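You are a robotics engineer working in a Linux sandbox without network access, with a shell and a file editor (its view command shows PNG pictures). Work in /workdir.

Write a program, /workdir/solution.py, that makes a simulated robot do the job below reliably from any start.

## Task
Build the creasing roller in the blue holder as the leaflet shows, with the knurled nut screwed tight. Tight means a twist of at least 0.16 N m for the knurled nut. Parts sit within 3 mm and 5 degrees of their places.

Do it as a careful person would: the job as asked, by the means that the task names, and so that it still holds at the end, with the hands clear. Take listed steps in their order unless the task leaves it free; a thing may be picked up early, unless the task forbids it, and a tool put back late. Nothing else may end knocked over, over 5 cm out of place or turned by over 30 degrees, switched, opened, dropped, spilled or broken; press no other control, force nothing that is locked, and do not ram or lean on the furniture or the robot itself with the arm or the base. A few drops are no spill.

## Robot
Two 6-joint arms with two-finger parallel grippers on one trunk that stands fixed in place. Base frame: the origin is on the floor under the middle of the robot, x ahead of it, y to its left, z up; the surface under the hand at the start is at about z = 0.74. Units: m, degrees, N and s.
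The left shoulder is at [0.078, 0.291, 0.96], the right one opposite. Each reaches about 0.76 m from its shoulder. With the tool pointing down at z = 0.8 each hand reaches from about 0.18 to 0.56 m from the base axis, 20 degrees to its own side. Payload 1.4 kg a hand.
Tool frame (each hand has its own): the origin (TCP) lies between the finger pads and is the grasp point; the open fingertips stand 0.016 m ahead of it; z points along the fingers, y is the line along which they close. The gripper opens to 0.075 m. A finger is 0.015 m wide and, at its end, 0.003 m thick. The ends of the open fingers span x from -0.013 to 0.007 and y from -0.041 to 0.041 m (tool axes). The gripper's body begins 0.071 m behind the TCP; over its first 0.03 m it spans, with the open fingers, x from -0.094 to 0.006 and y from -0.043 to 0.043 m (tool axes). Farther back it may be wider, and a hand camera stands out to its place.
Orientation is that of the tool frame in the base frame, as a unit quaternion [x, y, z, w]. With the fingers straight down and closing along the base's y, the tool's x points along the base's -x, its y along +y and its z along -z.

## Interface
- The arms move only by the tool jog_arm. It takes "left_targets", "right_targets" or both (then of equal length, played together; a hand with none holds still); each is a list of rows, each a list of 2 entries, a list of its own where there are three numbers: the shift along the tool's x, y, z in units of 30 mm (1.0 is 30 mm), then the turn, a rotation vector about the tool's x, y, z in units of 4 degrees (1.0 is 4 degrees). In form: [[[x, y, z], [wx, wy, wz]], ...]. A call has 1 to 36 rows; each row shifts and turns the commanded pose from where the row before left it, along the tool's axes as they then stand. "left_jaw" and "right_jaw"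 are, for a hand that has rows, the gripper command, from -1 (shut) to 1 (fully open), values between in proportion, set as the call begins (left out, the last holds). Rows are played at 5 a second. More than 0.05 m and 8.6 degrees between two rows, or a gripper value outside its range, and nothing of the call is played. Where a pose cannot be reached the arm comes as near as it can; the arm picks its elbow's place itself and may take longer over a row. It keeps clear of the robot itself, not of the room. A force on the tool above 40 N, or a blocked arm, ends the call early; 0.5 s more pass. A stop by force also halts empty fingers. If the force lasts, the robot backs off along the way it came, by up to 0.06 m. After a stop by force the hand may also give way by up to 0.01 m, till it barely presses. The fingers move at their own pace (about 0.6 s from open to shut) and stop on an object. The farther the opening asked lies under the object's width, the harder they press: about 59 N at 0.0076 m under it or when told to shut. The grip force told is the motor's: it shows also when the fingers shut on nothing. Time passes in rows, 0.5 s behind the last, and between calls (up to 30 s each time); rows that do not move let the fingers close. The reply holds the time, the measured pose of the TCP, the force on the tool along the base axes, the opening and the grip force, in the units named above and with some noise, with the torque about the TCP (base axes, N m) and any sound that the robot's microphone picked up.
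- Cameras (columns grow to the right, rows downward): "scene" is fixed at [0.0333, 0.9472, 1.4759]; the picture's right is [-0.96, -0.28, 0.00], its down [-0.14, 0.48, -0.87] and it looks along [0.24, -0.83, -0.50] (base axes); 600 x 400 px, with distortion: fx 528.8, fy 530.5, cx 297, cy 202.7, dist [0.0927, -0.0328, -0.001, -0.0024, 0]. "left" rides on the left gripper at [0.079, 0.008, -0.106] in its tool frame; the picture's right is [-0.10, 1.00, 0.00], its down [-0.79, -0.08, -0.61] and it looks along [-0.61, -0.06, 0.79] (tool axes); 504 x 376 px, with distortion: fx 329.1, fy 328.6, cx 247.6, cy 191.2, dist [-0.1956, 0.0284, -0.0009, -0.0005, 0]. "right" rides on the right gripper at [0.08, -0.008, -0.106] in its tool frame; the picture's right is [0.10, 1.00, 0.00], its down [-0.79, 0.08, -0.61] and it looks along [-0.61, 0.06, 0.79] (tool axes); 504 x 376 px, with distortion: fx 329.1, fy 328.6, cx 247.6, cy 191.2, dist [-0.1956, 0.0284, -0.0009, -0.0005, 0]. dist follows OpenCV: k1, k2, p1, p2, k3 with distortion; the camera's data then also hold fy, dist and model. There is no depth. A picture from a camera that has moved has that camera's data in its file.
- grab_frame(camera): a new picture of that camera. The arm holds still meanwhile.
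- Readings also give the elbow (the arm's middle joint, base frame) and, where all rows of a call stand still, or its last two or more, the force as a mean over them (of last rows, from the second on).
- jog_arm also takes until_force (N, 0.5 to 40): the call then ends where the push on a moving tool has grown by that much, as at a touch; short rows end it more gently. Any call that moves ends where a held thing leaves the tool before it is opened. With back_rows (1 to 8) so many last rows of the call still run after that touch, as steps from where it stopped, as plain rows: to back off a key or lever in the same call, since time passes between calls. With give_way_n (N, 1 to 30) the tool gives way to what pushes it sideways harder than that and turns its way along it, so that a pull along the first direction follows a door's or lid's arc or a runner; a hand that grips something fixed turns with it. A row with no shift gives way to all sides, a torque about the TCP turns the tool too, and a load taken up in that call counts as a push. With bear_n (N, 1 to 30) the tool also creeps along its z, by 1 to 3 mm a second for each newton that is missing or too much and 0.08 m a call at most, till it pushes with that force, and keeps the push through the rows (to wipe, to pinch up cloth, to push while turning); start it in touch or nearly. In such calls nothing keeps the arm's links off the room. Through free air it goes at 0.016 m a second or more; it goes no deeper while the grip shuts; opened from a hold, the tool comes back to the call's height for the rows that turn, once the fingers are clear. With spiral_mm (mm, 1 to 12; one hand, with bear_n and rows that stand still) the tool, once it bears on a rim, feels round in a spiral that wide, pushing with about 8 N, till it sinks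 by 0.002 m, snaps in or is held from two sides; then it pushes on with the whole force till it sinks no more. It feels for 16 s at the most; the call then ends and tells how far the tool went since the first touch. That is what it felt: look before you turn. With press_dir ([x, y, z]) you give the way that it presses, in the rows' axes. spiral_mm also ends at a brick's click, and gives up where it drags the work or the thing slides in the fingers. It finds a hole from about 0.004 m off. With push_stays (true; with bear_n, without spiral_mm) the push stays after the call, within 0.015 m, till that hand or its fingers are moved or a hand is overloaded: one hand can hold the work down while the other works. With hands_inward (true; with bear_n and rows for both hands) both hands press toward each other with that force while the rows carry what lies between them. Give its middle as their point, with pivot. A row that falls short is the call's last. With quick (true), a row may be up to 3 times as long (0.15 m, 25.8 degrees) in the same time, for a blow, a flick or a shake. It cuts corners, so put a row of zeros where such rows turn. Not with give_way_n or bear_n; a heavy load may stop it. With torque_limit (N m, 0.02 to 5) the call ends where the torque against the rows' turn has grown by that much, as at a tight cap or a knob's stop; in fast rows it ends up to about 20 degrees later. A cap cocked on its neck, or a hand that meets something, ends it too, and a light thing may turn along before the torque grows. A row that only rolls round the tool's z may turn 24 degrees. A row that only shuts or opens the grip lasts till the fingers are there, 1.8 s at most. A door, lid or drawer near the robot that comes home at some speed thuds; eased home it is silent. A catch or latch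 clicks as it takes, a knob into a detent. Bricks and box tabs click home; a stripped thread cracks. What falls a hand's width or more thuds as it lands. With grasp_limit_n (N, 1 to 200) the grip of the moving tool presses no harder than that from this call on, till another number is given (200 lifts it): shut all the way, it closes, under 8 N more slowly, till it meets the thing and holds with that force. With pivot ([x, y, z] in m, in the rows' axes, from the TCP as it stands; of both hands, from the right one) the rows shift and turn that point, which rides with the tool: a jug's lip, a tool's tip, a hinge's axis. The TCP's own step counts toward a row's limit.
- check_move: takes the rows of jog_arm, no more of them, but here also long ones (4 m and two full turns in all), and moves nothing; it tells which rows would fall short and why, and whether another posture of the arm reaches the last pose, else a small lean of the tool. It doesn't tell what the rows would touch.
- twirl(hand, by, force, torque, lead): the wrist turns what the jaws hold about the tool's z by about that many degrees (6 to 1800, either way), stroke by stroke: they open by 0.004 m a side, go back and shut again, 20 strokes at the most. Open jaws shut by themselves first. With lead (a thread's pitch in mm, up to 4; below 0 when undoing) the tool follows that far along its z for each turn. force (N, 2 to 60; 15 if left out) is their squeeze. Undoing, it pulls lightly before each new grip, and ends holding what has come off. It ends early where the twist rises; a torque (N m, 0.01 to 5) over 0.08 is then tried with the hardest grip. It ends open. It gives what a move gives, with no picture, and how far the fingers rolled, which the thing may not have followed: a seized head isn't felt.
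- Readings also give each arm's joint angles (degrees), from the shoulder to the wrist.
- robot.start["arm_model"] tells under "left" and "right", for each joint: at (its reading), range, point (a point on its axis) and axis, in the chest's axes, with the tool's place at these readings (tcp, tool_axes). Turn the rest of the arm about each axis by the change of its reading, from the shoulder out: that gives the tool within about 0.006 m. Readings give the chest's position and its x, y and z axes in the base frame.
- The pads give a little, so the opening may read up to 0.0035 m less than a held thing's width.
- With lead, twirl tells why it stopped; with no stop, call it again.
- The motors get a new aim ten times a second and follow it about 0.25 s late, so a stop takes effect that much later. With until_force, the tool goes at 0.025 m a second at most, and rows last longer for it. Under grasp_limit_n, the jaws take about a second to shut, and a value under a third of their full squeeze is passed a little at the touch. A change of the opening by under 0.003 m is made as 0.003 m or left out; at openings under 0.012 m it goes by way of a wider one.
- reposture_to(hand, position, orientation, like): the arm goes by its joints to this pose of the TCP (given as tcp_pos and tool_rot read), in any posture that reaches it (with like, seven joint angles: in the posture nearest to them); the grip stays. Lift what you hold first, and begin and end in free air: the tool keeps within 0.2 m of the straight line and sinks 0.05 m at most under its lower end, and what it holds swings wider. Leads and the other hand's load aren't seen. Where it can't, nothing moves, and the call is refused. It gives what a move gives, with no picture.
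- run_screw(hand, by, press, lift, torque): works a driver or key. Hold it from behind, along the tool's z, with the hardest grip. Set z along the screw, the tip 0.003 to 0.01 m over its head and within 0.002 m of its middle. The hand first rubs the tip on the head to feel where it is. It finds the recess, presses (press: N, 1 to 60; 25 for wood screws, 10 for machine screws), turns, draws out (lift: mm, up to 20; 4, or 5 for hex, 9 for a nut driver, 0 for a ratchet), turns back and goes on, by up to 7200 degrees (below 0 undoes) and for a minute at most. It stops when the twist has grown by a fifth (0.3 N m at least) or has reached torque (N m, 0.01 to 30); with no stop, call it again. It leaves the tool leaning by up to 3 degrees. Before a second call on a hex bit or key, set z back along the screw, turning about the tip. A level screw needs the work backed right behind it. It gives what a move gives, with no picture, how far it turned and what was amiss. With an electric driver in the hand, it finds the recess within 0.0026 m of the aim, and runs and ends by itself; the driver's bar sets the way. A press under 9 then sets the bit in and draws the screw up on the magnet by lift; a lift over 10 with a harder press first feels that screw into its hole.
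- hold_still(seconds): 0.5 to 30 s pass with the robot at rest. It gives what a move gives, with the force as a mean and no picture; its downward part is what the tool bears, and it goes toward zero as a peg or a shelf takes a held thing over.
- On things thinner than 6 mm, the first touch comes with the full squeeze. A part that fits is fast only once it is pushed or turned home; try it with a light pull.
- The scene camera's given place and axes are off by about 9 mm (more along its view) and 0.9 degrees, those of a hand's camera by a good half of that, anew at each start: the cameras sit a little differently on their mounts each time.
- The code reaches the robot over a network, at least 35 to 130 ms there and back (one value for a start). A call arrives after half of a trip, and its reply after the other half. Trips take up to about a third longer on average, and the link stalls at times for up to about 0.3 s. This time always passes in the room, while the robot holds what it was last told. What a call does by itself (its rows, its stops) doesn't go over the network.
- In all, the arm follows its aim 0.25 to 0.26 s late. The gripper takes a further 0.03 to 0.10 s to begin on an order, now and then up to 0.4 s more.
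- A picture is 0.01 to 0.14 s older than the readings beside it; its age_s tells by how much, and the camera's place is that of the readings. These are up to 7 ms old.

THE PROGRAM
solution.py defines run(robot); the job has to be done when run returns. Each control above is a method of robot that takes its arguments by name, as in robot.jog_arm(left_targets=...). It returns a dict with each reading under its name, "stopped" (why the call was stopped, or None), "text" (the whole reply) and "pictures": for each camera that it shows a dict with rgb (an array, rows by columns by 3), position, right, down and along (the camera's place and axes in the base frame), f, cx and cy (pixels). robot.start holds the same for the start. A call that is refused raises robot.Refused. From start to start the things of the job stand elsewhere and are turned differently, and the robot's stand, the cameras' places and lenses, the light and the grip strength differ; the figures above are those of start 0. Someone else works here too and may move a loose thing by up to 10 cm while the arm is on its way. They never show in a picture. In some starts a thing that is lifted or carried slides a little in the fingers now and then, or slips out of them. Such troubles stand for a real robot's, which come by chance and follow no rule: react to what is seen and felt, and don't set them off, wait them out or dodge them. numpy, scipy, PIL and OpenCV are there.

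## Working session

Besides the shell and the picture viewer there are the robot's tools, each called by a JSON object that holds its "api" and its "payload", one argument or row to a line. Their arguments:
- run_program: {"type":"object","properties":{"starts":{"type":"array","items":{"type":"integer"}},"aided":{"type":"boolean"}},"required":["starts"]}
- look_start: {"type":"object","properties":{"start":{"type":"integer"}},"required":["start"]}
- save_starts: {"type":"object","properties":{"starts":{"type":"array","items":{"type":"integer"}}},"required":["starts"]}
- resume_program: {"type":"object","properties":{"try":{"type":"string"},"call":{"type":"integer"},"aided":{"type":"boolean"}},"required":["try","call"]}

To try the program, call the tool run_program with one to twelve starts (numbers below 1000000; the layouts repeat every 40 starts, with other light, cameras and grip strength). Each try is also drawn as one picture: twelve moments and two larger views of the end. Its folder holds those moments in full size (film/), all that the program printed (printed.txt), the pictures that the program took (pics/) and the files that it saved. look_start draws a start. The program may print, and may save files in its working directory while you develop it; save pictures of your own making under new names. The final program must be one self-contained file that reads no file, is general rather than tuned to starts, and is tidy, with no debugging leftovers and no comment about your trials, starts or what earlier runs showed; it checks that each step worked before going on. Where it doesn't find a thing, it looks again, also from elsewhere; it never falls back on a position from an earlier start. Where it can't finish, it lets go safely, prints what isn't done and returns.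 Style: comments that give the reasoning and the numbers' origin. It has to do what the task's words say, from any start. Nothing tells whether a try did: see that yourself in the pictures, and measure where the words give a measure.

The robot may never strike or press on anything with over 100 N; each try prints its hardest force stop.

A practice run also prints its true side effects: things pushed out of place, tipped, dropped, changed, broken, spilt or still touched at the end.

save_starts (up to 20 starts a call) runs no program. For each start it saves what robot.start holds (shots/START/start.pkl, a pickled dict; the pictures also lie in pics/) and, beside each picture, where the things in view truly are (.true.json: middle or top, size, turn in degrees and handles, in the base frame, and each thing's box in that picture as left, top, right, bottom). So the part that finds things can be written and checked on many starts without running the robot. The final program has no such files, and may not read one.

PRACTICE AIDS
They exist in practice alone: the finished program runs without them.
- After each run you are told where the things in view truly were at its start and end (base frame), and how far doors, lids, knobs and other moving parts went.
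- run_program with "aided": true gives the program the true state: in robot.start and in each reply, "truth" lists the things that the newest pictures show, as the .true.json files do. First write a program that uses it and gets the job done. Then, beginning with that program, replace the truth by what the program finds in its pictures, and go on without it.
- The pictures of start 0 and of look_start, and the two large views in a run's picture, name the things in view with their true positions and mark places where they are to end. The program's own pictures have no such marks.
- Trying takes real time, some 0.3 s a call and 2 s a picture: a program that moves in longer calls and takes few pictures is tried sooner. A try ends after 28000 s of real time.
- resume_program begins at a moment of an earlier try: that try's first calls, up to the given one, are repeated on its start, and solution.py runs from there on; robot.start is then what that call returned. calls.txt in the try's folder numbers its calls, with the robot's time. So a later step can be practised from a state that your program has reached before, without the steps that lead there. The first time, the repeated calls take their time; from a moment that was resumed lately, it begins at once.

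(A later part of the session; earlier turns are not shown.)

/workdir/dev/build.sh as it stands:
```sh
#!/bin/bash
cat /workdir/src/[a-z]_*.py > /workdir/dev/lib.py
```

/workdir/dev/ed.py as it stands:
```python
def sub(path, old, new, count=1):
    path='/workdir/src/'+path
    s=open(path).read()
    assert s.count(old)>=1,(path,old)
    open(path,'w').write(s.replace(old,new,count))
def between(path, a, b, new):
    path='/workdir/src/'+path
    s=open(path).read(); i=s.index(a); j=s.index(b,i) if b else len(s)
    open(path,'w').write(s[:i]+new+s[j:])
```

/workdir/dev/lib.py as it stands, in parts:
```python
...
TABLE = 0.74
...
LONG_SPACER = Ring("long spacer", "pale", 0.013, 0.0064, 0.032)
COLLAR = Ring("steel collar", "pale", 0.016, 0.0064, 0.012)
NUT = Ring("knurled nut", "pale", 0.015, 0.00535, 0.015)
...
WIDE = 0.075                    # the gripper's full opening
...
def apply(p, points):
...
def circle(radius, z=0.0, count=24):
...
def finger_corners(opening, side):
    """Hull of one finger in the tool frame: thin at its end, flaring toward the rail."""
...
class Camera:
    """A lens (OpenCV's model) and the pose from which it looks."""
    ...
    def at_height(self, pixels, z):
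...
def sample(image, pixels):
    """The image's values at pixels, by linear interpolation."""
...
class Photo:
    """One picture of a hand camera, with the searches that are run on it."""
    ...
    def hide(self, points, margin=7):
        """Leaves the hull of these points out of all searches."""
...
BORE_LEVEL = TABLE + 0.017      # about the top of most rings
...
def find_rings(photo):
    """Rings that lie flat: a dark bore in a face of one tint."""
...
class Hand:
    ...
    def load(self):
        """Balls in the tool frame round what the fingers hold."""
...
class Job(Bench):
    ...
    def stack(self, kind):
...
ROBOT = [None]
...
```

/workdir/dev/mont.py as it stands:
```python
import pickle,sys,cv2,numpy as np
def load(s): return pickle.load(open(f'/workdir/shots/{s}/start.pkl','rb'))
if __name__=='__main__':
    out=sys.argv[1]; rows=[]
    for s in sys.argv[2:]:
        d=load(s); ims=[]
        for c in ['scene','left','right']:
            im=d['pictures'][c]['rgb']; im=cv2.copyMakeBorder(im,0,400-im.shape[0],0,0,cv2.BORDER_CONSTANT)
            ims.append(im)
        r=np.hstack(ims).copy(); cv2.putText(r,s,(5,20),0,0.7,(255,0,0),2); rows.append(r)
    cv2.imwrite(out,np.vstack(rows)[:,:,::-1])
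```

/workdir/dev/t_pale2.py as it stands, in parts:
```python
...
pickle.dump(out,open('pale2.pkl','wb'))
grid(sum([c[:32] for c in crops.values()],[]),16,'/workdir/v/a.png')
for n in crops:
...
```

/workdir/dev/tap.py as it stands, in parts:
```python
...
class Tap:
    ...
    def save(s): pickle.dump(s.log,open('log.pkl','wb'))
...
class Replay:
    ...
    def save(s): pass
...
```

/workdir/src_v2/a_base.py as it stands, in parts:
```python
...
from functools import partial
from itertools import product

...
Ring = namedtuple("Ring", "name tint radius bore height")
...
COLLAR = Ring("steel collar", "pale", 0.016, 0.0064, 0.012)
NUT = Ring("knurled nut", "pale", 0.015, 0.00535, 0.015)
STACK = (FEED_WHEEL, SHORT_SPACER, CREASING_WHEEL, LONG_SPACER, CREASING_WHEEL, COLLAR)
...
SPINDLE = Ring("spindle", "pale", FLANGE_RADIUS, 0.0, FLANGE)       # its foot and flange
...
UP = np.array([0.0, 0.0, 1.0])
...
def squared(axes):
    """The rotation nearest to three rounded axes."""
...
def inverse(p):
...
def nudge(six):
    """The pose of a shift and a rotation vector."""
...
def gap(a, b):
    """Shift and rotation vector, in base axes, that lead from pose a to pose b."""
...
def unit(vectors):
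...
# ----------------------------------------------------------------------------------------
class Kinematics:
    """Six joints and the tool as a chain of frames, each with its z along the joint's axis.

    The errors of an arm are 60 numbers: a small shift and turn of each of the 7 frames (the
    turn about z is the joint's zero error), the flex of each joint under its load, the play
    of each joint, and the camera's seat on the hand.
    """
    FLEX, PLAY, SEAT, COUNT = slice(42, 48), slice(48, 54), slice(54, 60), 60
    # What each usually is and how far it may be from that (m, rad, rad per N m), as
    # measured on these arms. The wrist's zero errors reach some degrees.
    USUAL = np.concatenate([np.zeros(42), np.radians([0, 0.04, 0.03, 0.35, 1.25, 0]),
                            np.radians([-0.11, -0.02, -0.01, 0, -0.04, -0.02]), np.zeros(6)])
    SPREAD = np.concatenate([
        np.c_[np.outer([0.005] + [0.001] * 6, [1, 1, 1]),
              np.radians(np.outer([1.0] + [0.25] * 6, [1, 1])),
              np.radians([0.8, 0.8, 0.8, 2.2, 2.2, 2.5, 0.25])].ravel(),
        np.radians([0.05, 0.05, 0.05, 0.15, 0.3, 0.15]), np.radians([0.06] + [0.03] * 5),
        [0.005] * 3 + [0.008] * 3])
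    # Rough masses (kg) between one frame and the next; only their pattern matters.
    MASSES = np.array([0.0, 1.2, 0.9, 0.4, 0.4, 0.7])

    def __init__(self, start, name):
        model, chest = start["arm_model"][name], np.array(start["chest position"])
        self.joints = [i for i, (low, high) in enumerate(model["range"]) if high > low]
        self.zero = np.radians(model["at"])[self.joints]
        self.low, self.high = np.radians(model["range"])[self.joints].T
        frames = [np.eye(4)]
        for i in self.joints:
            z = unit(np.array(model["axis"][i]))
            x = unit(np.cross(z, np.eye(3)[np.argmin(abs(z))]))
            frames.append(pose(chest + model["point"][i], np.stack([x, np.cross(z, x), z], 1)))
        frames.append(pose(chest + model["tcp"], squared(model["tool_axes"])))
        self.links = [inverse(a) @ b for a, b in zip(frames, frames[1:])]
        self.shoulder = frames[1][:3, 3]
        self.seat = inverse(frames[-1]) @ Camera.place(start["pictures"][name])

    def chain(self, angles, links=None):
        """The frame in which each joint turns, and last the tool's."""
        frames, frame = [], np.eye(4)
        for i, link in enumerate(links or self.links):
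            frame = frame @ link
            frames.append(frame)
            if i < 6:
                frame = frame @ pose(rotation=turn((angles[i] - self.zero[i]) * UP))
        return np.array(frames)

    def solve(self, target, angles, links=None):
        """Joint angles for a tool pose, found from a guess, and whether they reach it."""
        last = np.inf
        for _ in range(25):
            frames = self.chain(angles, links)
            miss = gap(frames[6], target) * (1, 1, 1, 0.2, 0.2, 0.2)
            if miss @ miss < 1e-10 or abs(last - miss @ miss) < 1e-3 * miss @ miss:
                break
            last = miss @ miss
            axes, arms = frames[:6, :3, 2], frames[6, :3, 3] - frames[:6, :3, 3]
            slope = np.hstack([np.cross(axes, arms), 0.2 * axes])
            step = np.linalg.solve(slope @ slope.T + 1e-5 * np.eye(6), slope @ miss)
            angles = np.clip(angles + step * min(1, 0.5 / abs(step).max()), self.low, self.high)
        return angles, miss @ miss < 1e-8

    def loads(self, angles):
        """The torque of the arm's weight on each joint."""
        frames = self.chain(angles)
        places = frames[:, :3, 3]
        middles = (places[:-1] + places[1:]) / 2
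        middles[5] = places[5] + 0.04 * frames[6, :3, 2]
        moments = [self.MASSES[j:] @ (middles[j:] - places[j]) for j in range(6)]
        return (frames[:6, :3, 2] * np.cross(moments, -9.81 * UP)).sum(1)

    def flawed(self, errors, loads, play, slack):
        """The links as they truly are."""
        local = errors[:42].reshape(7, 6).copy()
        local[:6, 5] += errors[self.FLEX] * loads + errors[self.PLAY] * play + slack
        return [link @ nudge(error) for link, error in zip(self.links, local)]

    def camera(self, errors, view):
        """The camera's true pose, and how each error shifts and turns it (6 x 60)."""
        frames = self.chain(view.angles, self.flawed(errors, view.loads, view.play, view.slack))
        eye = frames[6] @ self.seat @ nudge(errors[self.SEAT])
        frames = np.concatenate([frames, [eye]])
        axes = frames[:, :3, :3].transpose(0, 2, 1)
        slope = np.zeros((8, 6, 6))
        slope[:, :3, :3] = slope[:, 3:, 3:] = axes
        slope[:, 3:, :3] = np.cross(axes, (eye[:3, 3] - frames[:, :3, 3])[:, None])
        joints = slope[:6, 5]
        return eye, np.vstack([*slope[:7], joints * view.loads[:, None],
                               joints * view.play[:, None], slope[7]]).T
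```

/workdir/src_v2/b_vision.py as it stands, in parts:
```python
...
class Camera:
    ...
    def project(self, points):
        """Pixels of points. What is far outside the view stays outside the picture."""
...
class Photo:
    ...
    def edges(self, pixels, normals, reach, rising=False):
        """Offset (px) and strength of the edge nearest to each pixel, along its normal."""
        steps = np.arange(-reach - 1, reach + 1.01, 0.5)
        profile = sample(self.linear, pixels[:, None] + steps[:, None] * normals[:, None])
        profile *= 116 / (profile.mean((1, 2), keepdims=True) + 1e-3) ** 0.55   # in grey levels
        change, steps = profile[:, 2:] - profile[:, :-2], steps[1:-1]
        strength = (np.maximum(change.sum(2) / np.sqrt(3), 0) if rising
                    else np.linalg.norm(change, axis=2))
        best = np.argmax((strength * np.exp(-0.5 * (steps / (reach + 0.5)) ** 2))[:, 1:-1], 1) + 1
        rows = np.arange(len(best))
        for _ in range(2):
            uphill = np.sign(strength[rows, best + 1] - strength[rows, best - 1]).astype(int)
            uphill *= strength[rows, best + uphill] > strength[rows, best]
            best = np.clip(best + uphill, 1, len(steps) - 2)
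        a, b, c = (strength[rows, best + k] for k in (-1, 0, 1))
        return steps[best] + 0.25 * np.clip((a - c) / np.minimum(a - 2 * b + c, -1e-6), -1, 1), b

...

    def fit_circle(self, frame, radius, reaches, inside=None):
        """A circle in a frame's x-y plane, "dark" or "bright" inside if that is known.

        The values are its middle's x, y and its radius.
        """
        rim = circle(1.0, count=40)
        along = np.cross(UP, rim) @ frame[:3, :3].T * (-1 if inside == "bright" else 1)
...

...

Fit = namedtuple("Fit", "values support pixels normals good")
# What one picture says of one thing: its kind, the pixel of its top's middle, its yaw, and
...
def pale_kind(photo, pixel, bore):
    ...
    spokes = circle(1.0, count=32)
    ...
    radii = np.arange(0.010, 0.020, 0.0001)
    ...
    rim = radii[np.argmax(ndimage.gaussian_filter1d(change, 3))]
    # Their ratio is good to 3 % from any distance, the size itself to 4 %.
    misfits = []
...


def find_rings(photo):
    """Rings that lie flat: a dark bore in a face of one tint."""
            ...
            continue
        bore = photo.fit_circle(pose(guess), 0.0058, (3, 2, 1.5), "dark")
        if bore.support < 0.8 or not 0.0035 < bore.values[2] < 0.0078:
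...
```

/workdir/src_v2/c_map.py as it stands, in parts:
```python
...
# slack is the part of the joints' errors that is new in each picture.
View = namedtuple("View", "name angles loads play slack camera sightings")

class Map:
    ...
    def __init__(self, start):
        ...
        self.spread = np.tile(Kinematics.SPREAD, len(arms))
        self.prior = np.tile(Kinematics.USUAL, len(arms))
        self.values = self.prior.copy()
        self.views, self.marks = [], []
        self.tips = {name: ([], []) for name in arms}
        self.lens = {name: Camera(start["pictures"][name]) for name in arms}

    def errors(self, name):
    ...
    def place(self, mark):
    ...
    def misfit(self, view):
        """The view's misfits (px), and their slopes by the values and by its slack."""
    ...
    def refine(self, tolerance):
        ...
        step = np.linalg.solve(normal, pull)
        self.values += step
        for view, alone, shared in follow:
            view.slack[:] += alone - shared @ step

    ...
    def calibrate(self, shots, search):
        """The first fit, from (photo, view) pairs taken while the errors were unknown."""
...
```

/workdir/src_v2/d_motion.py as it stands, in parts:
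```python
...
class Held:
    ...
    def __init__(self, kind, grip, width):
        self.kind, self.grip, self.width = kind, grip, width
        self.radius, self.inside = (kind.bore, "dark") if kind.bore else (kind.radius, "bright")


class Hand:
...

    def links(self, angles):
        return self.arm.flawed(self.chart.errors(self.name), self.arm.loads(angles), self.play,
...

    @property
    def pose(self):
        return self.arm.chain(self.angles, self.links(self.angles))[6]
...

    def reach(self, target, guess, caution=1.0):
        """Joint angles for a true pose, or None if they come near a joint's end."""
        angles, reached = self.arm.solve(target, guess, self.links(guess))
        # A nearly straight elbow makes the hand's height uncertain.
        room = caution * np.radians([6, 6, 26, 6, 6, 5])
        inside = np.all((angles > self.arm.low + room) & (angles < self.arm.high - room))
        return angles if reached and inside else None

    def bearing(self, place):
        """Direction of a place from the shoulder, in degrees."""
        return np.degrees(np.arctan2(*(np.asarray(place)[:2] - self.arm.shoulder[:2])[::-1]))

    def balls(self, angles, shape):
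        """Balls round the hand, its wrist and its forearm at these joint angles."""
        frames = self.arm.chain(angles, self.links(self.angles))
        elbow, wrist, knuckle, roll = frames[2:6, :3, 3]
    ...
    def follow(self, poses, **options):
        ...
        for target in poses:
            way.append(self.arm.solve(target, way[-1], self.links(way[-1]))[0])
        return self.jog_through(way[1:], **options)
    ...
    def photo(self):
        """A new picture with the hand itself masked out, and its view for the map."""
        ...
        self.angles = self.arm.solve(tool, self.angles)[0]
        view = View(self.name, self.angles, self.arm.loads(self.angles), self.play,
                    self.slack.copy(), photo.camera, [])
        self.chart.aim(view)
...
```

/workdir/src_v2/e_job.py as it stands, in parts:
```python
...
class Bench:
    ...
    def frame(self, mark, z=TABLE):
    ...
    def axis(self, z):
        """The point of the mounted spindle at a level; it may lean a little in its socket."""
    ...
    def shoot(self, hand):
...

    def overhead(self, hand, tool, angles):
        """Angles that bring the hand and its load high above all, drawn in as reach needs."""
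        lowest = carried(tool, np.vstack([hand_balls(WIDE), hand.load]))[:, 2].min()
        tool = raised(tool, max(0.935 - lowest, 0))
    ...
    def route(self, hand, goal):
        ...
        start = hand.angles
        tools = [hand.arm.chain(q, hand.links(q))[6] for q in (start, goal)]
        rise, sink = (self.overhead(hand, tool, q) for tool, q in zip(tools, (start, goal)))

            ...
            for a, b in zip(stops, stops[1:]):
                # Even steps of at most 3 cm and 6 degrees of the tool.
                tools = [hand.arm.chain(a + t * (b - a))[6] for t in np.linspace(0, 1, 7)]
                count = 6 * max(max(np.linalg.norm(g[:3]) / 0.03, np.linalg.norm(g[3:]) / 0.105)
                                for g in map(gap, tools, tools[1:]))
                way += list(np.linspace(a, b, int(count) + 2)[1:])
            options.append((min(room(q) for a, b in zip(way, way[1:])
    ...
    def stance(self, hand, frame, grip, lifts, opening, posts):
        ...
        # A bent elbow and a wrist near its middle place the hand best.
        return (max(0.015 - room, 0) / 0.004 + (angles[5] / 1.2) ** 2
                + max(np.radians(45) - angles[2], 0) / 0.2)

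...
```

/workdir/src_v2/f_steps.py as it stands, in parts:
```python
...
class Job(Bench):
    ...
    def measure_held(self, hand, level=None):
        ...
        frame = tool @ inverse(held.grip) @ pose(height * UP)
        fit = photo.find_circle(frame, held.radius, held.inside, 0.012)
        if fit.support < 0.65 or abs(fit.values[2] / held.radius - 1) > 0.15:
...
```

```bash
cd /workdir; cat > /tmp/e1.py <<'E'
import sys; sys.path.insert(0,'/workdir/dev')
from ed import *
between('a_base.py','class Kinematics:',None,'''class Kinematics:
    """Six joints and the tool as a chain of frames, each with its z along the joint's axis.

    The errors of an arm are 69 numbers: a small shift and turn of each of the 7 frames, the
    camera's seat on the hand, each joint's zero error, its flex under load and its play, and
    a drift of the tool in the base frame, which the joints share out among themselves.
    """
    SEAT, ZERO, FLEX, PLAY, DRIFT = (slice(a, min(a + 6, 69)) for a in range(42, 69, 6))
    COUNT = 69
    # What each usually is and how far it may be from that (m, rad, rad per N m), as
    # measured on these arms. The wrist's zero errors reach some degrees.
    USUAL = np.concatenate([np.zeros(54), np.radians([0, 0.05, 0.04, 0.42, 1.25, 0]),
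                            np.radians([-0.1, -0.02, -0.01, 0, -0.035, -0.02]), np.zeros(3)])
    SPREAD = np.concatenate([
        np.tile([0.0008] * 3 + [0.004] * 3, 7), [0.004, 0.004, 0.007] + [0.007] * 3,
        np.radians([0.5, 0.4, 0.4, 3.2, 2.0, 3.4]), np.radians([0.02, 0.05, 0.05, 0.15, 0.3, 0.02]),
        np.radians([0.05] + [0.03] * 5), [0.002, 0.004, 0.003]])
    DROOP = np.radians([0, -0.85, 0])       # the usual turn of the shoulder, in base axes
    # Most of the drift makes up for the zero error of the wrist's pitch, 0.24 m above the
    # tool, so that the tool is off by degrees but only by millimetres (m per rad).
    DRIFT_BY_PITCH = np.array([0.24, 0, -0.05])
    STRAIGHT = np.radians(14)               # the elbow's angle at full stretch
    # Rough masses (kg) between one frame and the next; only their pattern matters.
    MASSES = np.array([0.0, 1.2, 0.9, 0.4, 0.4, 0.7])

    def __init__(self, start, name):
        model, chest = start["arm_model"][name], np.array(start["chest position"])
        self.joints = [i for i, (low, high) in enumerate(model["range"]) if high > low]
        self.zero = np.radians(model["at"])[self.joints]
        self.low, self.high = np.radians(model["range"])[self.joints].T
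        frames = [np.eye(4)]
        for i in self.joints:
            z = unit(np.array(model["axis"][i]))
            x = unit(np.cross(z, np.eye(3)[np.argmin(abs(z))]))
            frames.append(pose(chest + model["point"][i], np.stack([x, np.cross(z, x), z], 1)))
        frames.append(pose(chest + model["tcp"], squared(model["tool_axes"])))
        self.links = [inverse(a) @ b for a, b in zip(frames, frames[1:])]
        self.shoulder = frames[1][:3, 3]
        self.seat = inverse(frames[-1]) @ Camera.place(start["pictures"][name])
        self.usual = self.USUAL.copy()
        self.usual[3:6] = self.DROOP @ frames[1][:3, :3]

    def chain(self, angles, links=None):
        """The frame in which each joint turns, and last the tool's."""
        links = self.links if links is None else links
        cos, sin = np.cos(angles - self.zero), np.sin(angles - self.zero)
        turns = np.tile(np.eye(4), (6, 1, 1))
        turns[:, 0, 0], turns[:, 0, 1], turns[:, 1, 0], turns[:, 1, 1] = cos, -sin, sin, cos
        return np.array(list(accumulate([links[0], *(turns @ links[1:])], np.matmul)))

    @staticmethod
    def slope(frames):
        """How each joint shifts and turns the tool, a row for each."""
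        axes = frames[:6, :3, 2]
        return np.hstack([np.cross(axes, frames[6, :3, 3] - frames[:6, :3, 3]), axes])

    def solve(self, target, angles, tool=None):
        """Joint angles for a pose, found from a guess, and whether they reach it.

        tool(angles) gives the pose that is meant, if that isn't the tool's as it is read.
        """
        last, scale = np.inf, (1, 1, 1, 0.2, 0.2, 0.2)
        for _ in range(25):
            frames = self.chain(angles)
            miss = gap(tool(angles) if tool else frames[6], target) * scale
            if miss @ miss < 1e-10 or abs(last - miss @ miss) < 1e-3 * miss @ miss:
                break
            last, slope = miss @ miss, self.slope(frames) * scale
            step = np.linalg.solve(slope @ slope.T + 1e-5 * np.eye(6), slope @ miss)
            angles = np.clip(angles + step * min(1, 0.5 / abs(step).max()), self.low, self.high)
        return angles, miss @ miss < 1e-8

    def levers(self, angles, play):
        """How far each error turns the joints away from their readings (6 x 69)."""
        frames = self.chain(angles)
        places = frames[:, :3, 3]
        middles = (places[:-1] + places[1:]) / 2
        middles[5] = places[5] + 0.04 * frames[6, :3, 2]
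        borne = np.triu(np.tile(self.MASSES, (6, 1)))
        moments = borne @ middles - borne.sum(1, keepdims=True) * places[:6]
        loads = (frames[:6, :3, 2] * np.cross(moments, -9.81 * UP)).sum(1)
        # Near full stretch, the drift takes a large share from the elbow.
        slope = self.slope(frames)
        shares = (slope @ np.linalg.inv(slope.T @ slope + 0.01 ** 2 * np.eye(6)))[:, :3]
        zeros = np.eye(6) + np.outer(shares @ self.DRIFT_BY_PITCH, np.eye(6)[3])
        return np.hstack([np.zeros((6, 48)), zeros, np.diag(loads), np.diag(play), shares])

    def flawed(self, errors):
        """The links as they truly are."""
        return [link @ nudge(error) for link, error in zip(self.links, errors[:42].reshape(7, 6))]

    def camera(self, errors, view):
        """The camera's true pose, and how each error shifts and turns it (6 x 69)."""
        frames = self.chain(view.angles + view.levers @ errors + view.slack, self.flawed(errors))
        eye = frames[6] @ self.seat @ nudge(errors[self.SEAT])
        frames = np.concatenate([frames, [eye]])
        axes = frames[:, :3, :3].transpose(0, 2, 1)
        slope = np.zeros((8, 6, 6))
        slope[:, :3, :3] = slope[:, 3:, 3:] = axes
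        slope[:, 3:, :3] = np.cross(axes, (eye[:3, 3] - frames[:, :3, 3])[:, None])
        by_errors = slope[:6, 5].T @ view.levers
        by_errors[:, :48] = slope.reshape(48, 6).T
        return eye, by_errors
''')
sub('a_base.py','from itertools import product','from itertools import accumulate, product')
sub('c_map.py','View = namedtuple("View", "name angles loads play slack camera sightings")','View = namedtuple("View", "name angles levers slack camera sightings")')
sub('c_map.py','self.prior = np.tile(Kinematics.USUAL, len(arms))','self.prior = np.concatenate([arm.usual for arm in arms.values()])')
between('d_motion.py','    def links(self, angles):','    @property\n    def load','''    def true_angles(self, angles):
        return angles + self.arm.levers(angles, self.play) @ self.chart.errors(self.name) + self.slack

    def frames(self, angles):
        """Where the joints and the tool truly are when these angles are read."""
        return self.arm.chain(self.true_angles(angles), self.chart.links[self.name])

    def tool(self, angles):
        return self.frames(angles)[6]

    @property
    def pose(self):
        return self.tool(self.angles)

''')
between('d_motion.py','    def reach(self','    def bearing','''    def reach(self, target, guess, caution=1.0):
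        """Joint angles for a true pose, or None if they come near a joint's end."""
        angles, reached = self.arm.solve(target, guess, self.tool)
        if not reached:
            return None
        both = np.array([angles, self.true_angles(angles)])
        # The straighter the elbow, the farther it is off its reading and the less it follows it.
        read, true = both[:, 2] - Kinematics.STRAIGHT
        steady = min(read, true) > np.radians(6 + 8 * caution) and (
            abs(true - read) < (0.9 - 0.35 * caution) * np.tan(min(read, 1.5)))
        room = caution * np.radians([6, 6, 6, 4, 6, 4])
        inside = np.all((both > self.arm.low + room) & (both < self.arm.high - room))
        return angles if steady and inside else None

''')
sub('d_motion.py','frames = self.arm.chain(angles, self.links(self.angles))','frames = self.frames(angles)')
sub('d_motion.py','self.arm.solve(target, way[-1], self.links(way[-1]))[0]','self.arm.solve(target, way[-1], self.tool)[0]')
sub('d_motion.py','''View(self.name, self.angles, self.arm.loads(self.angles), self.play,
                    self.slack.copy(), photo.camera, [])''','''View(self.name, self.angles, self.arm.levers(self.angles, self.play),
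                    self.slack.copy(), photo.camera, [])''')
sub('e_job.py','''tools = [hand.arm.chain(q, hand.links(q))[6] for q in (start, goal)]
        rise, sink = (self.overhead(hand, tool, q) for tool, q in zip(tools, (start, goal)))''','''rise, sink = (self.overhead(hand, angles) for angles in (start, goal))''')
sub('e_job.py','''    def overhead(self, hand, tool, angles):
        """Angles that bring the hand and its load high above all, drawn in as reach needs."""
''','''    def overhead(self, hand, angles):
        """Angles that bring the hand and its load high above all, drawn in as reach needs."""
        tool = hand.tool(angles)
''')
sub('e_job.py','''                # Even steps of at most 3 cm and 6 degrees of the tool.
''','''                # Even steps of at most 3 cm and 6 degrees of the tool, and 8 of any joint.
''')
sub('e_job.py','''                way += list(np.linspace(a, b, int(count) + 2)[1:])''','''                count = max(count, abs(b - a).max() / np.radians(8))
                way += list(np.linspace(a, b, int(count) + 2)[1:])''')
sub('e_job.py','''        return (max(0.015 - room, 0) / 0.004 + (angles[5] / 1.2) ** 2
                + max(np.radians(45) - angles[2], 0) / 0.2)''','''        elbow = min(angles[2], hand.true_angles(angles)[2])
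        return (max(0.015 - room, 0) / 0.004 + (angles[5] / 1.2) ** 2
                + max(np.radians(50) - elbow, 0) / 0.2)''')
# links cache in the map
sub('c_map.py','''        self.views, self.marks = [], []
''','''        self.links = {name: arm.flawed(arm.usual) for name, arm in arms.items()}
        self.views, self.marks = [], []
''')
sub('c_map.py','''        self.values += step
''','''        self.values += step
        self.links = {name: arm.flawed(self.errors(name)) for name, arm in self.arms.items()}
''')
E
python /tmp/e1.py; bash dev/build.sh; cat > /tmp/s1.py <<'E'
import sys,time; sys.path.insert(0,'/workdir/dev')
import lib; from lib import *
from tap import *
lib.note=lambda *w: None
def survey(run):
    r=Replay(run); lib.ROBOT[0]=r; J=Job(r); shots=[]
    # feed the logged calls straight in
    for n,k,rep in r.all[1:]:
        if n=='jog_arm':
            for h in J.hands:
                if h.name+'_targets' in k: h.read(rep)
        elif n=='grab_frame':
            h=[h for h in J.hands if h.name==k['camera']][0]
            class One:
                def grab_frame(s,camera): return rep
            h.robot=One(); shots.append(J.shoot(h))
            if len(shots)==14: break
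    J.chart.calibrate(shots,J.search); return J,r
if __name__=='__main__':
  for run in sys.argv[1:]:
    t0=time.time(); J,r=survey(run); T=r.start['truth']; 
    for n,k,rep in r.all[1:31]: T=T+[t for t in rep.get('truth') or [] if not any(np.allclose(t['centre'],u['centre'],atol=0.003) for u in T)]
    E=[]
    for m in J.chart.marks:
        c=[t for t in T if t['name']==m.kind.name]
        if c and not m.gone:
            d=[J.chart.place(m)[:2]-t['centre'][:2] for t in c]; E.append(min(d,key=np.linalg.norm))
    E=np.array(E)*1e3; raw=[]
    for v in J.chart.views:
        if v.sightings:
            s=v.slack.copy(); v.slack[:]=0; raw.append(np.sqrt(np.mean(J.chart.misfit(v)[0]**2))); v.slack[:]=s
    print(run,len(J.chart.marks),'mean',np.median(E,0),'spread',np.median(abs(E-np.median(E,0)),0),'raw %.2f %.2f'%(np.median(raw),max(raw)),*[np.degrees(J.chart.errors(n)[Kinematics.ZERO])[3:] for n in J.chart.arms],'%.0fs'%(time.time()-t0),flush=True)
E
cd /tmp; python s1.py 028_start102 028_start103 028_start104 028_start106 023_start1 023_start7 > o1.txt & python s1.py 028_start109 028_start111 028_start113 028_start115 023_start10 023_start20 > o2.txt; wait; cat o1.txt o2.txt
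```

```text
028_start102 9 mean [0.2  1.51] spread [0.83 0.24] raw 0.22 0.34 [-1.47 -0.12  6.47] [ 2.19 -2.05  0.6 ] 21s
028_start103 10 mean [0.37 4.9 ] spread [0.62 0.52] raw 0.19 0.25 [ 0.22 -0.13 -0.56] [-2.08 -2.42  5.24] 21s
028_start104 9 mean [0.06 0.28] spread [0.19 0.37] raw 0.19 0.32 [-2.7   0.33  2.05] [3.05 0.65 3.93] 19s
028_start106 9 mean [-0.18 -2.39] spread [0.34 0.47] raw 0.19 0.32 [-3.92  0.77  0.04] [ 0.51 -0.26 -5.06] 19s
023_start1 10 mean [0.59 1.46] spread [0.19 0.55] raw 0.22 0.43 [ 0.75 -1.93 -6.05] [ 0.45 -0.97  1.41] 18s
023_start7 10 mean [-0.45 -2.21] spread [0.24 0.54] raw 0.23 0.34 [-1.22 -1.02  1.31] [-2.16  1.15 -0.03] 19s
028_start109 9 mean [-0.46 -1.84] spread [0.43 0.62] raw 0.20 0.32 [ 2.54 -0.89 -0.2 ] [-2.01 -1.03 -3.3 ] 19s
028_start111 13 mean [ 0.81 -1.6 ] spread [0.26 0.13] raw 0.16 0.34 [-3.34  0.26  2.83] [ 3.2   0.01 -2.13] 18s
028_start113 9 mean [-0.56  2.26] spread [0.37 0.34] raw 0.20 0.32 [1.07 0.49 1.46] [-3.32 -2.94  0.12] 22s
028_start115 9 mean [-0.07  2.09] spread [0.42 0.44] raw 0.17 0.31 [ 1.32  1.6  -1.89] [-0.7   0.5  -1.45] 21s
023_start10 9 mean [-0.49  1.43] spread [0.18 0.31] raw 0.24 0.31 [ 1.93 -1.38 -2.47] [-0.28 -1.96  1.52] 20s
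023_start20 9 mean [-1.31  0.05] spread [0.37 0.09] raw 0.19 0.34 [-1.41 -0.34 -1.68] [7.51 0.05 0.28] 18s
```

```bash
cd /tmp; cat > s2.py <<'E'
from s1 import *
for run in sys.argv[1:]:
    J,r=survey(run); T=r.start['truth']
    for n,k,rep in r.all[1:31]: T=T+[t for t in rep.get('truth') or [] if not any(np.allclose(t['centre'],u['centre'],atol=0.003) for u in T)]
    print(run)
    for i,m in enumerate(J.chart.marks): print('   ',i,m.kind.name,J.chart.place(m)*(1e3,1e3,57.3),m.seen,'gone' if m.gone else '',[j for j,v in enumerate(J.chart.views) if any(x is m for x,_ in v.sightings)],[np.array(t['centre'][:2])*1e3 for t in T if t['name']==m.kind.name])
E
python s2.py 028_start111 > o1.txt & python s2.py 028_start103 > o2.txt; wait; cat o1.txt o2.txt
```

```text
028_start111
    0 spindle block [366.45 184.66 -17.51] 2  [0, 4] [array([366., 185.])]
    1 feed wheel [304.79  55.37   0.  ] 5  [0, 2, 5, 7, 12] [array([304.,  57.])]
    2 knurled nut [351.86 -50.6    0.  ] 6  [0, 2, 5, 9, 11, 12] [array([351., -49.])]
    3 creasing wheel [386.98  89.41   0.  ] 7  [0, 2, 3, 4, 7, 8, 9] [array([386.,  91.]), array([ 569., -229.])]
    4 short spacer [ 407.76 -177.13    0.  ] 7  [0, 2, 7, 10, 11, 12, 13] [array([ 408., -176.])]
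    5 steel collar [ 513.45 -328.65    0.  ] 2 gone [0, 8] [array([ 513., -327.])]
    6 holder [437.52  -1.23  -0.16] 6  [1, 2, 4, 8, 9, 11] []
    7 long spacer [554.75 -27.7    0.  ] 3 gone [1, 4, 5] [array([554., -26.])]
    8 creasing wheel [ 569.84 -230.65    0.  ] 6  [1, 2, 8, 10, 11, 13] [array([386.,  91.]), array([ 569., -229.])]
    9 knurled nut [573.8  -16.92   0.  ] 1 gone [7] [array([351., -49.])]
    10 steel collar [565.18 -14.     0.  ] 1  [9] [array([ 513., -327.])]
    11 knurled nut [ 512.64 -329.96    0.  ] 1 gone [10] [array([351., -49.])]
    12 steel collar [ 513.41 -328.8     0.  ] 2  [11, 13] [array([ 513., -327.])]
028_start103
    0 spindle block [467.81 134.02  28.98] 6  [0, 1, 4, 5, 8, 9] [array([469., 129.])]
    1 feed wheel [568.15  78.99   0.  ] 5  [0, 2, 4, 8, 12] [array([568.,  73.])]
    2 steel collar [622.34 -46.56   0.  ] 1 gone [0] [array([ 325., -254.])]
    3 holder [487.27 -44.55   0.38] 7  [1, 2, 5, 7, 8, 9, 11] []
    4 creasing wheel [431.15  12.73   0.  ] 7  [1, 2, 4, 5, 8, 9, 11] [array([ 552., -327.]), array([431.,   8.])]
    5 knurled nut [ 545.87 -231.57    0.  ] 5  [1, 2, 8, 11, 13] [array([ 545., -237.])]
    6 short spacer [361.47  30.39   0.  ] 6  [2, 4, 5, 7, 9, 12] [array([362.,  26.])]
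    7 creasing wheel [ 553.11 -322.21    0.  ] 4  [2, 8, 10, 11] [array([ 552., -327.]), array([431.,   8.])]
    8 long spacer [596.59 -30.22   0.  ] 5  [5, 8, 9, 11, 12] [array([596., -36.])]
    9 steel collar [ 326.44 -249.85    0.  ] 2  [7, 13] [array([ 325., -254.])]
```

```bash
cd /tmp; cat > s3.py <<'E'
from s1 import *
from PIL import Image
J,r=survey('028_start111')
pics=[rep['pictures'][k['camera']] for n,k,rep in r.all[1:] if n=='grab_frame'][:14]
tiles=[]
for P in ((0.555,-0.027,0.772),(0.5135,-0.3287,0.752),(0.352,-0.0506,0.755)):
    row=[]
    for j,(v,p) in enumerate(zip(J.chart.views,pics)):
        u,w=v.camera.project(np.array(P)).round().astype(int)
        if 25<u<479 and 25<w<351:
            t=cv2.resize(p['rgb'][w-25:w+25,u-25:u+25],None,fx=3,fy=3,interpolation=cv2.INTER_CUBIC).copy()
            k=[m.kind.name[:5] for m,s in v.sightings if np.linalg.norm(s.middle-(u,w))<6]
            cv2.putText(t,'%d %s'%(j,k[0] if k else '-'),(2,12),0,0.45,(255,255,0)); row.append(t)
    tiles.append(np.hstack(row+[np.zeros((150,150,3),np.uint8)]*(11-len(row))))
Image.fromarray(np.vstack(tiles)).save('/workdir/v/a.png')
E
python s3.py; cat /workdir/dev/t_pale2.py
```

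```text
from t_map import *
import pickle, json, glob
from mont import load
def feats(photo,pixel,z):
    cam=photo.camera; keep=photo.rgb; photo.rgb=cv2.GaussianBlur(((photo.raw/255.)**2.2*400).astype(np.float32),(0,0),0.6); middle=cam.at_height(pixel,z)
    bore=photo.fit_circle(pose(middle),0.0058,(3,2,1.5),rising=True)
    spokes=circle(1.0,count=32); spokes=spokes[spokes@unit(middle-cam.pose[:3,3])>-0.01]
    radii=np.arange(0.0,0.022,0.0002); prof=sample(photo.rgb,cam.project(middle+radii[:,None,None]*spokes))
    ch=np.linalg.norm(np.gradient(prof,axis=0),axis=2); m=np.median(ch,1); k=45+np.argmax(m[45:100]); rim=radii[k]
    each=radii[45+np.argmax(ch[45:100],0)]
    d=np.linalg.norm(middle-cam.pose[:3,3]); face=np.median(sample(photo.tones,cam.project(middle+circle(0.0095))),0)
    photo.rgb=keep
    return [rim*1e3,bore.values[2]*1e3,d,np.degrees(np.arccos((cam.pose[2,3]-z)/d)),*face,np.median(abs(each-rim))*1e3]
out=[]; crops={}
def do(pic,T,cam=None):
    ph=Photo(pic); ph.raw=pic['rgb']
    if cam is not None: ph.camera.pose=cam
    for s in find_rings(ph):
        if s.kind in (NUT,COLLAR,LONG_SPACER):
            t=min(T,key=lambda t:np.linalg.norm(s.place[:2]-t['centre'][:2]))
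            if np.linalg.norm(s.place[:2]-t['centre'][:2])<0.04 and t['name'] in (NUT.name,COLLAR.name,LONG_SPACER.name):
                out.append((t['name'],s.kind.name,feats(ph,s.pixels[0],BORE_LEVEL)))
                u,v=s.pixels[0].round().astype(int); im=cv2.copyMakeBorder(pic['rgb'],30,30,30,30,0)[v:v+60,u:u+60]; crops.setdefault(t['name'],[]).append(cv2.resize(im,None,fx=2,fy=2,interpolation=cv2.INTER_CUBIC))
for s in range(40):
    d=load(s)
    for h in('left','right'):
        T=[t for t in json.load(open(glob.glob(f'/workdir/shots/{s}/pics/*{h}.true.json')[0]))['things'] if 'size' in t]
        if T: do(d['pictures'][h],T)
for run in ('005_start8','005_start5','005_start27','006_start8'):
    log,fr=frames(run); T=[t for t in log[0][2]['truth'] if 'size' in t]
    for f in fr[::3 if '005' in run else 1]: do(f[2],T)
pickle.dump(out,open('pale2.pkl','wb'))
grid(sum([c[:32] for c in crops.values()],[]),16,'/workdir/v/a.png')
for n in crops:
    F=np.array([o[2] for o in out if o[0]==n]); print(n,len(F),'wrong',sum(o[0]==n and o[1]!=n for o in out))
    F=np.c_[F,F[:,0]+F[:,1],F[:,0]/F[:,1]]
    print(np.percentile(F,[0,5,50,95,100],axis=0))Traceback (most recent call last):
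  File "/tmp/s3.py", line 15, in <module>
    Image.fromarray(np.vstack(tiles)).save('/workdir/v/a.png')
                    ~~~~~~~~~^^^^^^^
    return _nx.concatenate(arrs, 0, dtype=dtype, casting=casting)
           ~~~~~~~~~~~~~~~^^^^^^^^^^^^^^^^^^^^^^^^^^^^^^^^^^^^^^^
ValueError: all the input array dimensions except for the concatenation axis must match exactly, but along dimension 1, the array at index 0 has size 1800 and the array at index 1 has size 1650
```

View /workdir/v/a.png

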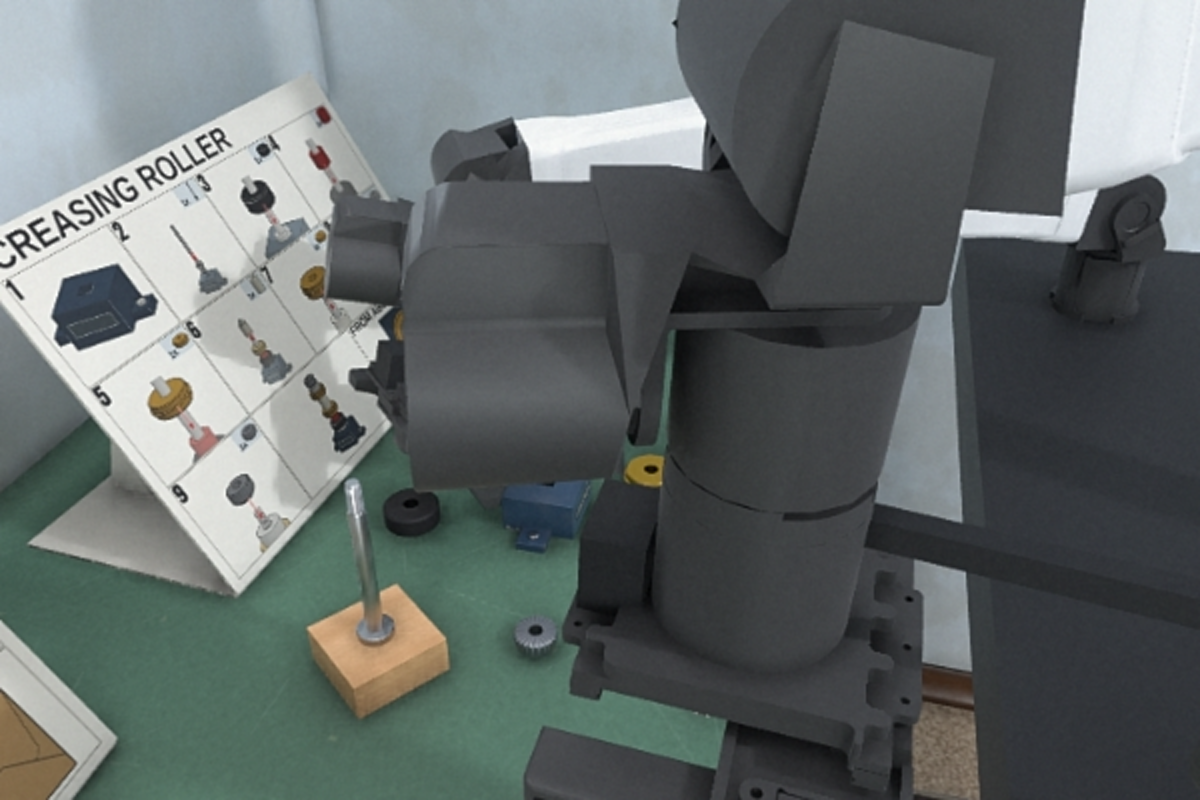

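```bash
cd /tmp; sed -i 's/(11-len(row))/(13-len(row))/; s/fx=3,fy=3/fx=2.4,fy=2.4/; s/(150,150,3)/(120,120,3)/' s3.py; python s3.py
```

```text
(no output)
```

View /workdir/v/a.png

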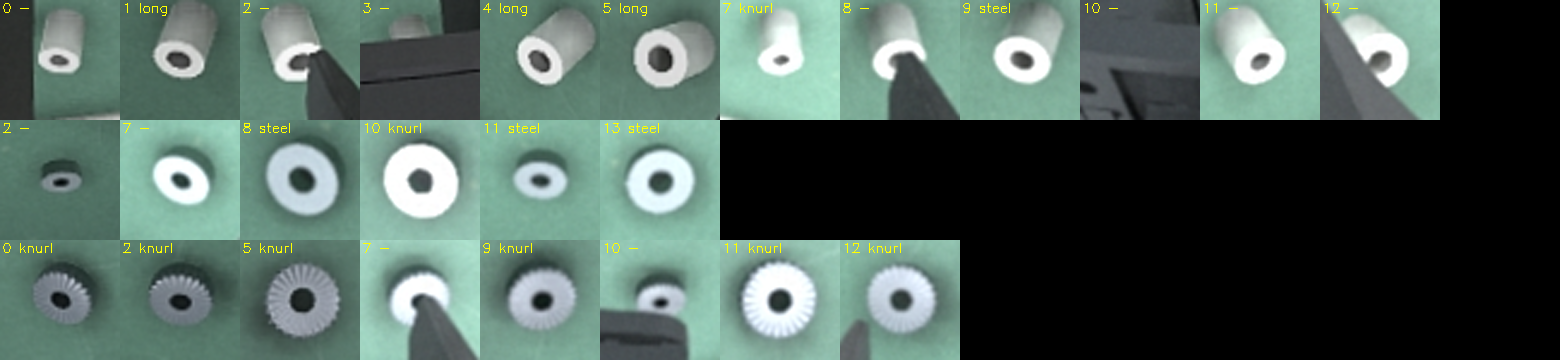

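```bash
cd /tmp; cat > s4.py <<'E'
from s1 import *
import pickle
out=[]
for run in sys.argv[2:]:
    J,r=survey(run); T=r.start['truth']
    for n,k,rep in r.all[1:31]: T=T+[t for t in rep.get('truth') or [] if not any(np.allclose(t['centre'],u['centre'],atol=0.003) for u in T)]
    pics=[rep['pictures'][k['camera']] for n,k,rep in r.all[1:] if n=='grab_frame'][:14]
    for v,p in zip(J.chart.views,pics): out.append((run,p,v.camera.pose.copy(),J.chart.seat(v.name),[t for t in T if t['name'] in (NUT.name,COLLAR.name,LONG_SPACER.name)]))
pickle.dump(out,open(sys.argv[1],'wb'))
E
python s4.py /tmp/pa.pkl 028_start102 028_start103 028_start104 028_start106 023_start1 023_start7 & python s4.py /tmp/pb.pkl 028_start109 028_start111 028_start113 028_start115 023_start10 023_start20; wait
cat > s5.py <<'E'
import sys; sys.path.insert(0,'/workdir/dev')
import lib,pickle; from lib import *
np.set_printoptions(precision=2,suppress=True,linewidth=170)
D=pickle.load(open('/tmp/pa.pkl','rb'))+pickle.load(open('/tmp/pb.pkl','rb'))
K={k.name:k for k in (NUT,COLLAR,LONG_SPACER)}
rows=[]; old=lib.pale_kind
for run,p,cam,seat,T in D:
    ph=Photo(p); ph.camera.pose=cam; tool=cam@inverse(seat)
    for side in (-1,1): ph.hide(apply(tool,finger_corners(WIDE,side)))
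    ph.hide(apply(tool, list(product((0.006, -0.09), (-0.07, 0.07), (-0.064, -0.1)))))
    def hook(photo,pixel,bore):
        k=old(photo,pixel,bore)
        d=[np.linalg.norm(photo.camera.at_height(pixel,TABLE+K[t['name']].height)[:2]-t['centre'][:2]) for t in T]
        if not d or min(d)>0.008: print('stray',run,k); return k
        kind=K[T[int(np.argmin(d))]['name']]
        eye, middle = photo.camera.pose[:3, 3], photo.camera.at_height(pixel, BORE_LEVEL)
        spokes = circle(1.0, count=32); spokes = spokes[spokes @ (middle - eye) > 0]
        radii = np.arange(0.010, 0.020, 0.0001)
        profile = sample(photo.linear, photo.camera.project(middle + radii[:, None, None] * spokes))
        change = np.median(np.linalg.norm(np.gradient(profile, axis=0), axis=2), 1)
        rim = radii[np.argmax(ndimage.gaussian_filter1d(change, 3))]
        scale=(eye[2]-TABLE-kind.height)/(eye[2]-BORE_LEVEL); dist=np.linalg.norm(eye-middle); el=(eye-middle)[2]/dist
        face=np.median(sample(photo.linear,photo.camera.project(middle+circle(0.0095))).min(1))
        px=dist/329/el**0.5
        rows.append((kind.name,k and k.name,(rim*scale-kind.radius)/px,(bore*scale-kind.bore)/px,px*1e3,el,face,(rim+bore)*scale/(kind.radius+kind.bore)))
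        return k
    lib.pale_kind=hook; find_rings(ph)
pickle.dump(rows,open('rows.pkl','wb'))
for n in K:
    for sat in (0,1):
        R=[r for r in rows if r[0]==n and (r[6]>0.9)==sat]
        if not R: continue
        F=np.array([r[2:] for r in R]); print(n,'sat',sat,len(R),'none',sum(r[1] is None for r in R),'wrong',sum(r[1] not in(None,n) for r in R)); print(np.percentile(F,[0,10,50,90,100],axis=0))
E
python s5.py
```

```text
stray 028_start109 None
stray 028_start109 None
stray 028_start111 None
stray 028_start111 None
stray 028_start111 None
knurled nut sat 0 67 none 0 wrong 0
[[-0.69 -0.17  1.02  0.52  0.07  0.95]
 [-0.46 -0.1   1.07  0.66  0.13  0.96]
 [-0.29 -0.01  1.27  0.83  0.24  0.98]
 [-0.12  0.04  1.73  0.96  0.44  0.99]
 [ 0.04  0.09  2.46  1.    0.6   1.01]]
knurled nut sat 1 1 none 0 wrong 0
[[-0.57 -0.23  1.07  0.95  0.91  0.96]
 [-0.57 -0.23  1.07  0.95  0.91  0.96]
 [-0.57 -0.23  1.07  0.95  0.91  0.96]
 [-0.57 -0.23  1.07  0.95  0.91  0.96]
 [-0.57 -0.23  1.07  0.95  0.91  0.96]]
steel collar sat 0 75 none 1 wrong 0
[[-0.31 -0.2   1.04  0.46  0.17  0.96]
 [-0.16 -0.13  1.11  0.62  0.21  0.98]
 [-0.06 -0.01  1.37  0.79  0.38  1.  ]
 [ 0.02  0.06  1.96  0.95  0.64  1.  ]
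 [ 0.11  0.15  3.1   0.98  0.85  1.  ]]
steel collar sat 1 9 none 4 wrong 1
[[ 0.02 -0.58  1.    0.72  0.92  0.99]
 [ 0.03 -0.33  1.05  0.84  0.96  0.99]
 [ 0.12 -0.23  1.18  0.94  0.99  1.  ]
 [ 0.38 -0.16  1.31  0.97  1.    1.  ]
 [ 0.65 -0.06  1.66  0.98  1.    1.  ]]
long spacer sat 0 59 none 3 wrong 0
[[-0.22 -0.27  1.02  0.55  0.34  0.98]
 [-0.13 -0.14  1.06  0.6   0.59  0.98]
 [-0.03 -0.03  1.43  0.81  0.76  0.99]
 [ 0.08  0.02  2.01  0.96  0.86  1.  ]
 [ 0.19  0.09  2.36  1.    0.9   1.01]]
long spacer sat 1 25 none 3 wrong 2
[[-0.15 -0.76  1.07  0.59  0.91  0.98]
 [-0.05 -0.38  1.16  0.64  0.91  0.98]
 [ 0.1  -0.12  1.37  0.79  0.97  1.  ]
 [ 0.33 -0.05  1.89  0.9   0.99  1.  ]
 [ 0.86 -0.01  2.08  0.99  1.    1.01]]
```

```bash
cd /workdir; cat > /tmp/e2.py <<'E'
import sys; sys.path.insert(0,'/workdir/dev')
from ed import *
sub('a_base.py','NUT = Ring("knurled nut", "pale", 0.015, 0.00535, 0.015)','NUT = Ring("knurled nut", "pale", 0.0147, 0.00535, 0.015)')
between('b_vision.py','    # Their ratio is good to 3 %','def find_rings','''    # Glare widens the rim and narrows the bore alike, so their sum is good to 2 %. It shifts
    # the edges by under 0.1 px, but by up to 0.8 px where the face is burnt out.
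    face = sample(photo.linear, photo.camera.project(middle + circle(0.0095)))
    usual, spread = (0.3, 0.3) if np.median(face.min(1)) > 0.88 else (0.0, 0.1)
    pixel_size = np.linalg.det(photo.camera.slope(middle[None])[0, :, :2] @ np.diag([1, -1])) ** -0.5
    misfits = []
    for kind in (LONG_SPACER, COLLAR, NUT):
        scale = (eye[2] - TABLE - kind.height) / (eye[2] - BORE_LEVEL)
        size = (rim + bore) * scale / (kind.radius + kind.bore)
        glare = ((rim - bore) * scale / size - kind.radius + kind.bore) / 2 / pixel_size
        misfits.append((np.hypot(np.log(size) / 0.022, (glare - usual) / spread), kind))
    (best, kind), (second, _) = sorted(misfits)[:2]
    return kind if best < min(4.0, second - 2.0) else None


''')
# per-point polarity
sub('b_vision.py','''        """Offset (px) and strength of the edge nearest to each pixel, along its normal."""''','''        """Offset (px) and strength of the edge nearest to each pixel, along its normal.

        Where rising is true, only an edge from dark to bright counts.
        """''')
sub('b_vision.py','''        strength = (np.maximum(change.sum(2) / np.sqrt(3), 0) if rising
                    else np.linalg.norm(change, axis=2))''','''        strength = np.where(np.reshape(rising, (-1, 1)), np.maximum(change.sum(2) / np.sqrt(3), 0),
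                            np.linalg.norm(change, axis=2))''')
between('b_vision.py','    def fit_circle','Fit = namedtuple','''    def polarity(self, frame, rim, bore):
        """At which points of a circle it is known which side is the darker.

        A bore is darker than its ring all round. A disc is brighter than its own wall, which
        shows on the near side; what lies beyond its far side may be either.
        """
        return bore | (rim @ apply(inverse(frame), self.camera.pose[:3, 3]) > 0)

    def fit_circle(self, frame, radius, reaches, bore):
        """A bore or a disc in a frame's x-y plane. The values are its middle and its radius."""
        rim = circle(1.0, count=40)
        along = np.cross(UP, rim) @ frame[:3, :3].T * (1 if bore else -1)
        return self.fit(lambda v: (apply(frame, v[2] * rim + (v[0], v[1], 0)), along),
                        [0, 0, radius], [0.005, 0.005, 0.003], reaches,
                        self.polarity(frame, rim, bore))

    def find_circle(self, frame, radius, bore, reach):
        """The same for a circle that may lie as far as reach from the frame's origin."""
        grid = np.arange(-reach, reach + 1e-4, 0.0005)
        shifts = np.stack(np.meshgrid(grid, grid, [0]), -1).reshape(-1, 1, 3)
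        inner, outer = (sample(self.tones, self.camera.project(apply(frame, shifts + circle(r))))
                        for r in (radius - 0.001, radius + 0.001))
        step = np.where(self.polarity(frame, circle(1.0), bore),
                        (inner - outer)[..., 2] * (-1 if bore else 1),
                        np.linalg.norm(inner - outer, axis=2))
        score = np.tanh(step / 0.15).mean(1) - 0.1 * np.linalg.norm(shifts[:, 0], axis=1) / reach
        shift = shifts[np.argmax(score), 0]
        fit = self.fit_circle(frame @ pose(shift), radius, (4, 2.5, 1.5), bore)
        return fit._replace(values=fit.values + shift)


''')
sub('b_vision.py','photo.fit_circle(pose(guess), 0.0058, (3, 2, 1.5), "dark")','photo.fit_circle(pose(guess), 0.0058, (3, 2, 1.5), bore=True)')
sub('d_motion.py','''        self.radius, self.inside = (kind.bore, "dark") if kind.bore else (kind.radius, "bright")
''','''        self.radius = kind.bore or kind.radius
''')
sub('f_steps.py','photo.find_circle(frame, held.radius, held.inside, 0.012)','photo.find_circle(frame, held.radius, held.kind is not SPINDLE, 0.012)')
E
python /tmp/e2.py; bash dev/build.sh; cd /tmp; python s5.py 2>&1 | grep -v '^ \[\|^\[\['
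```

```text
stray 028_start109 None
stray 028_start109 None
stray 028_start111 None
stray 028_start111 None
stray 028_start111 None
knurled nut sat 0 67 none 0 wrong 0
knurled nut sat 1 1 none 0 wrong 0
steel collar sat 0 75 none 4 wrong 0
steel collar sat 1 9 none 0 wrong 0
long spacer sat 0 59 none 2 wrong 0
long spacer sat 1 25 none 3 wrong 0
```

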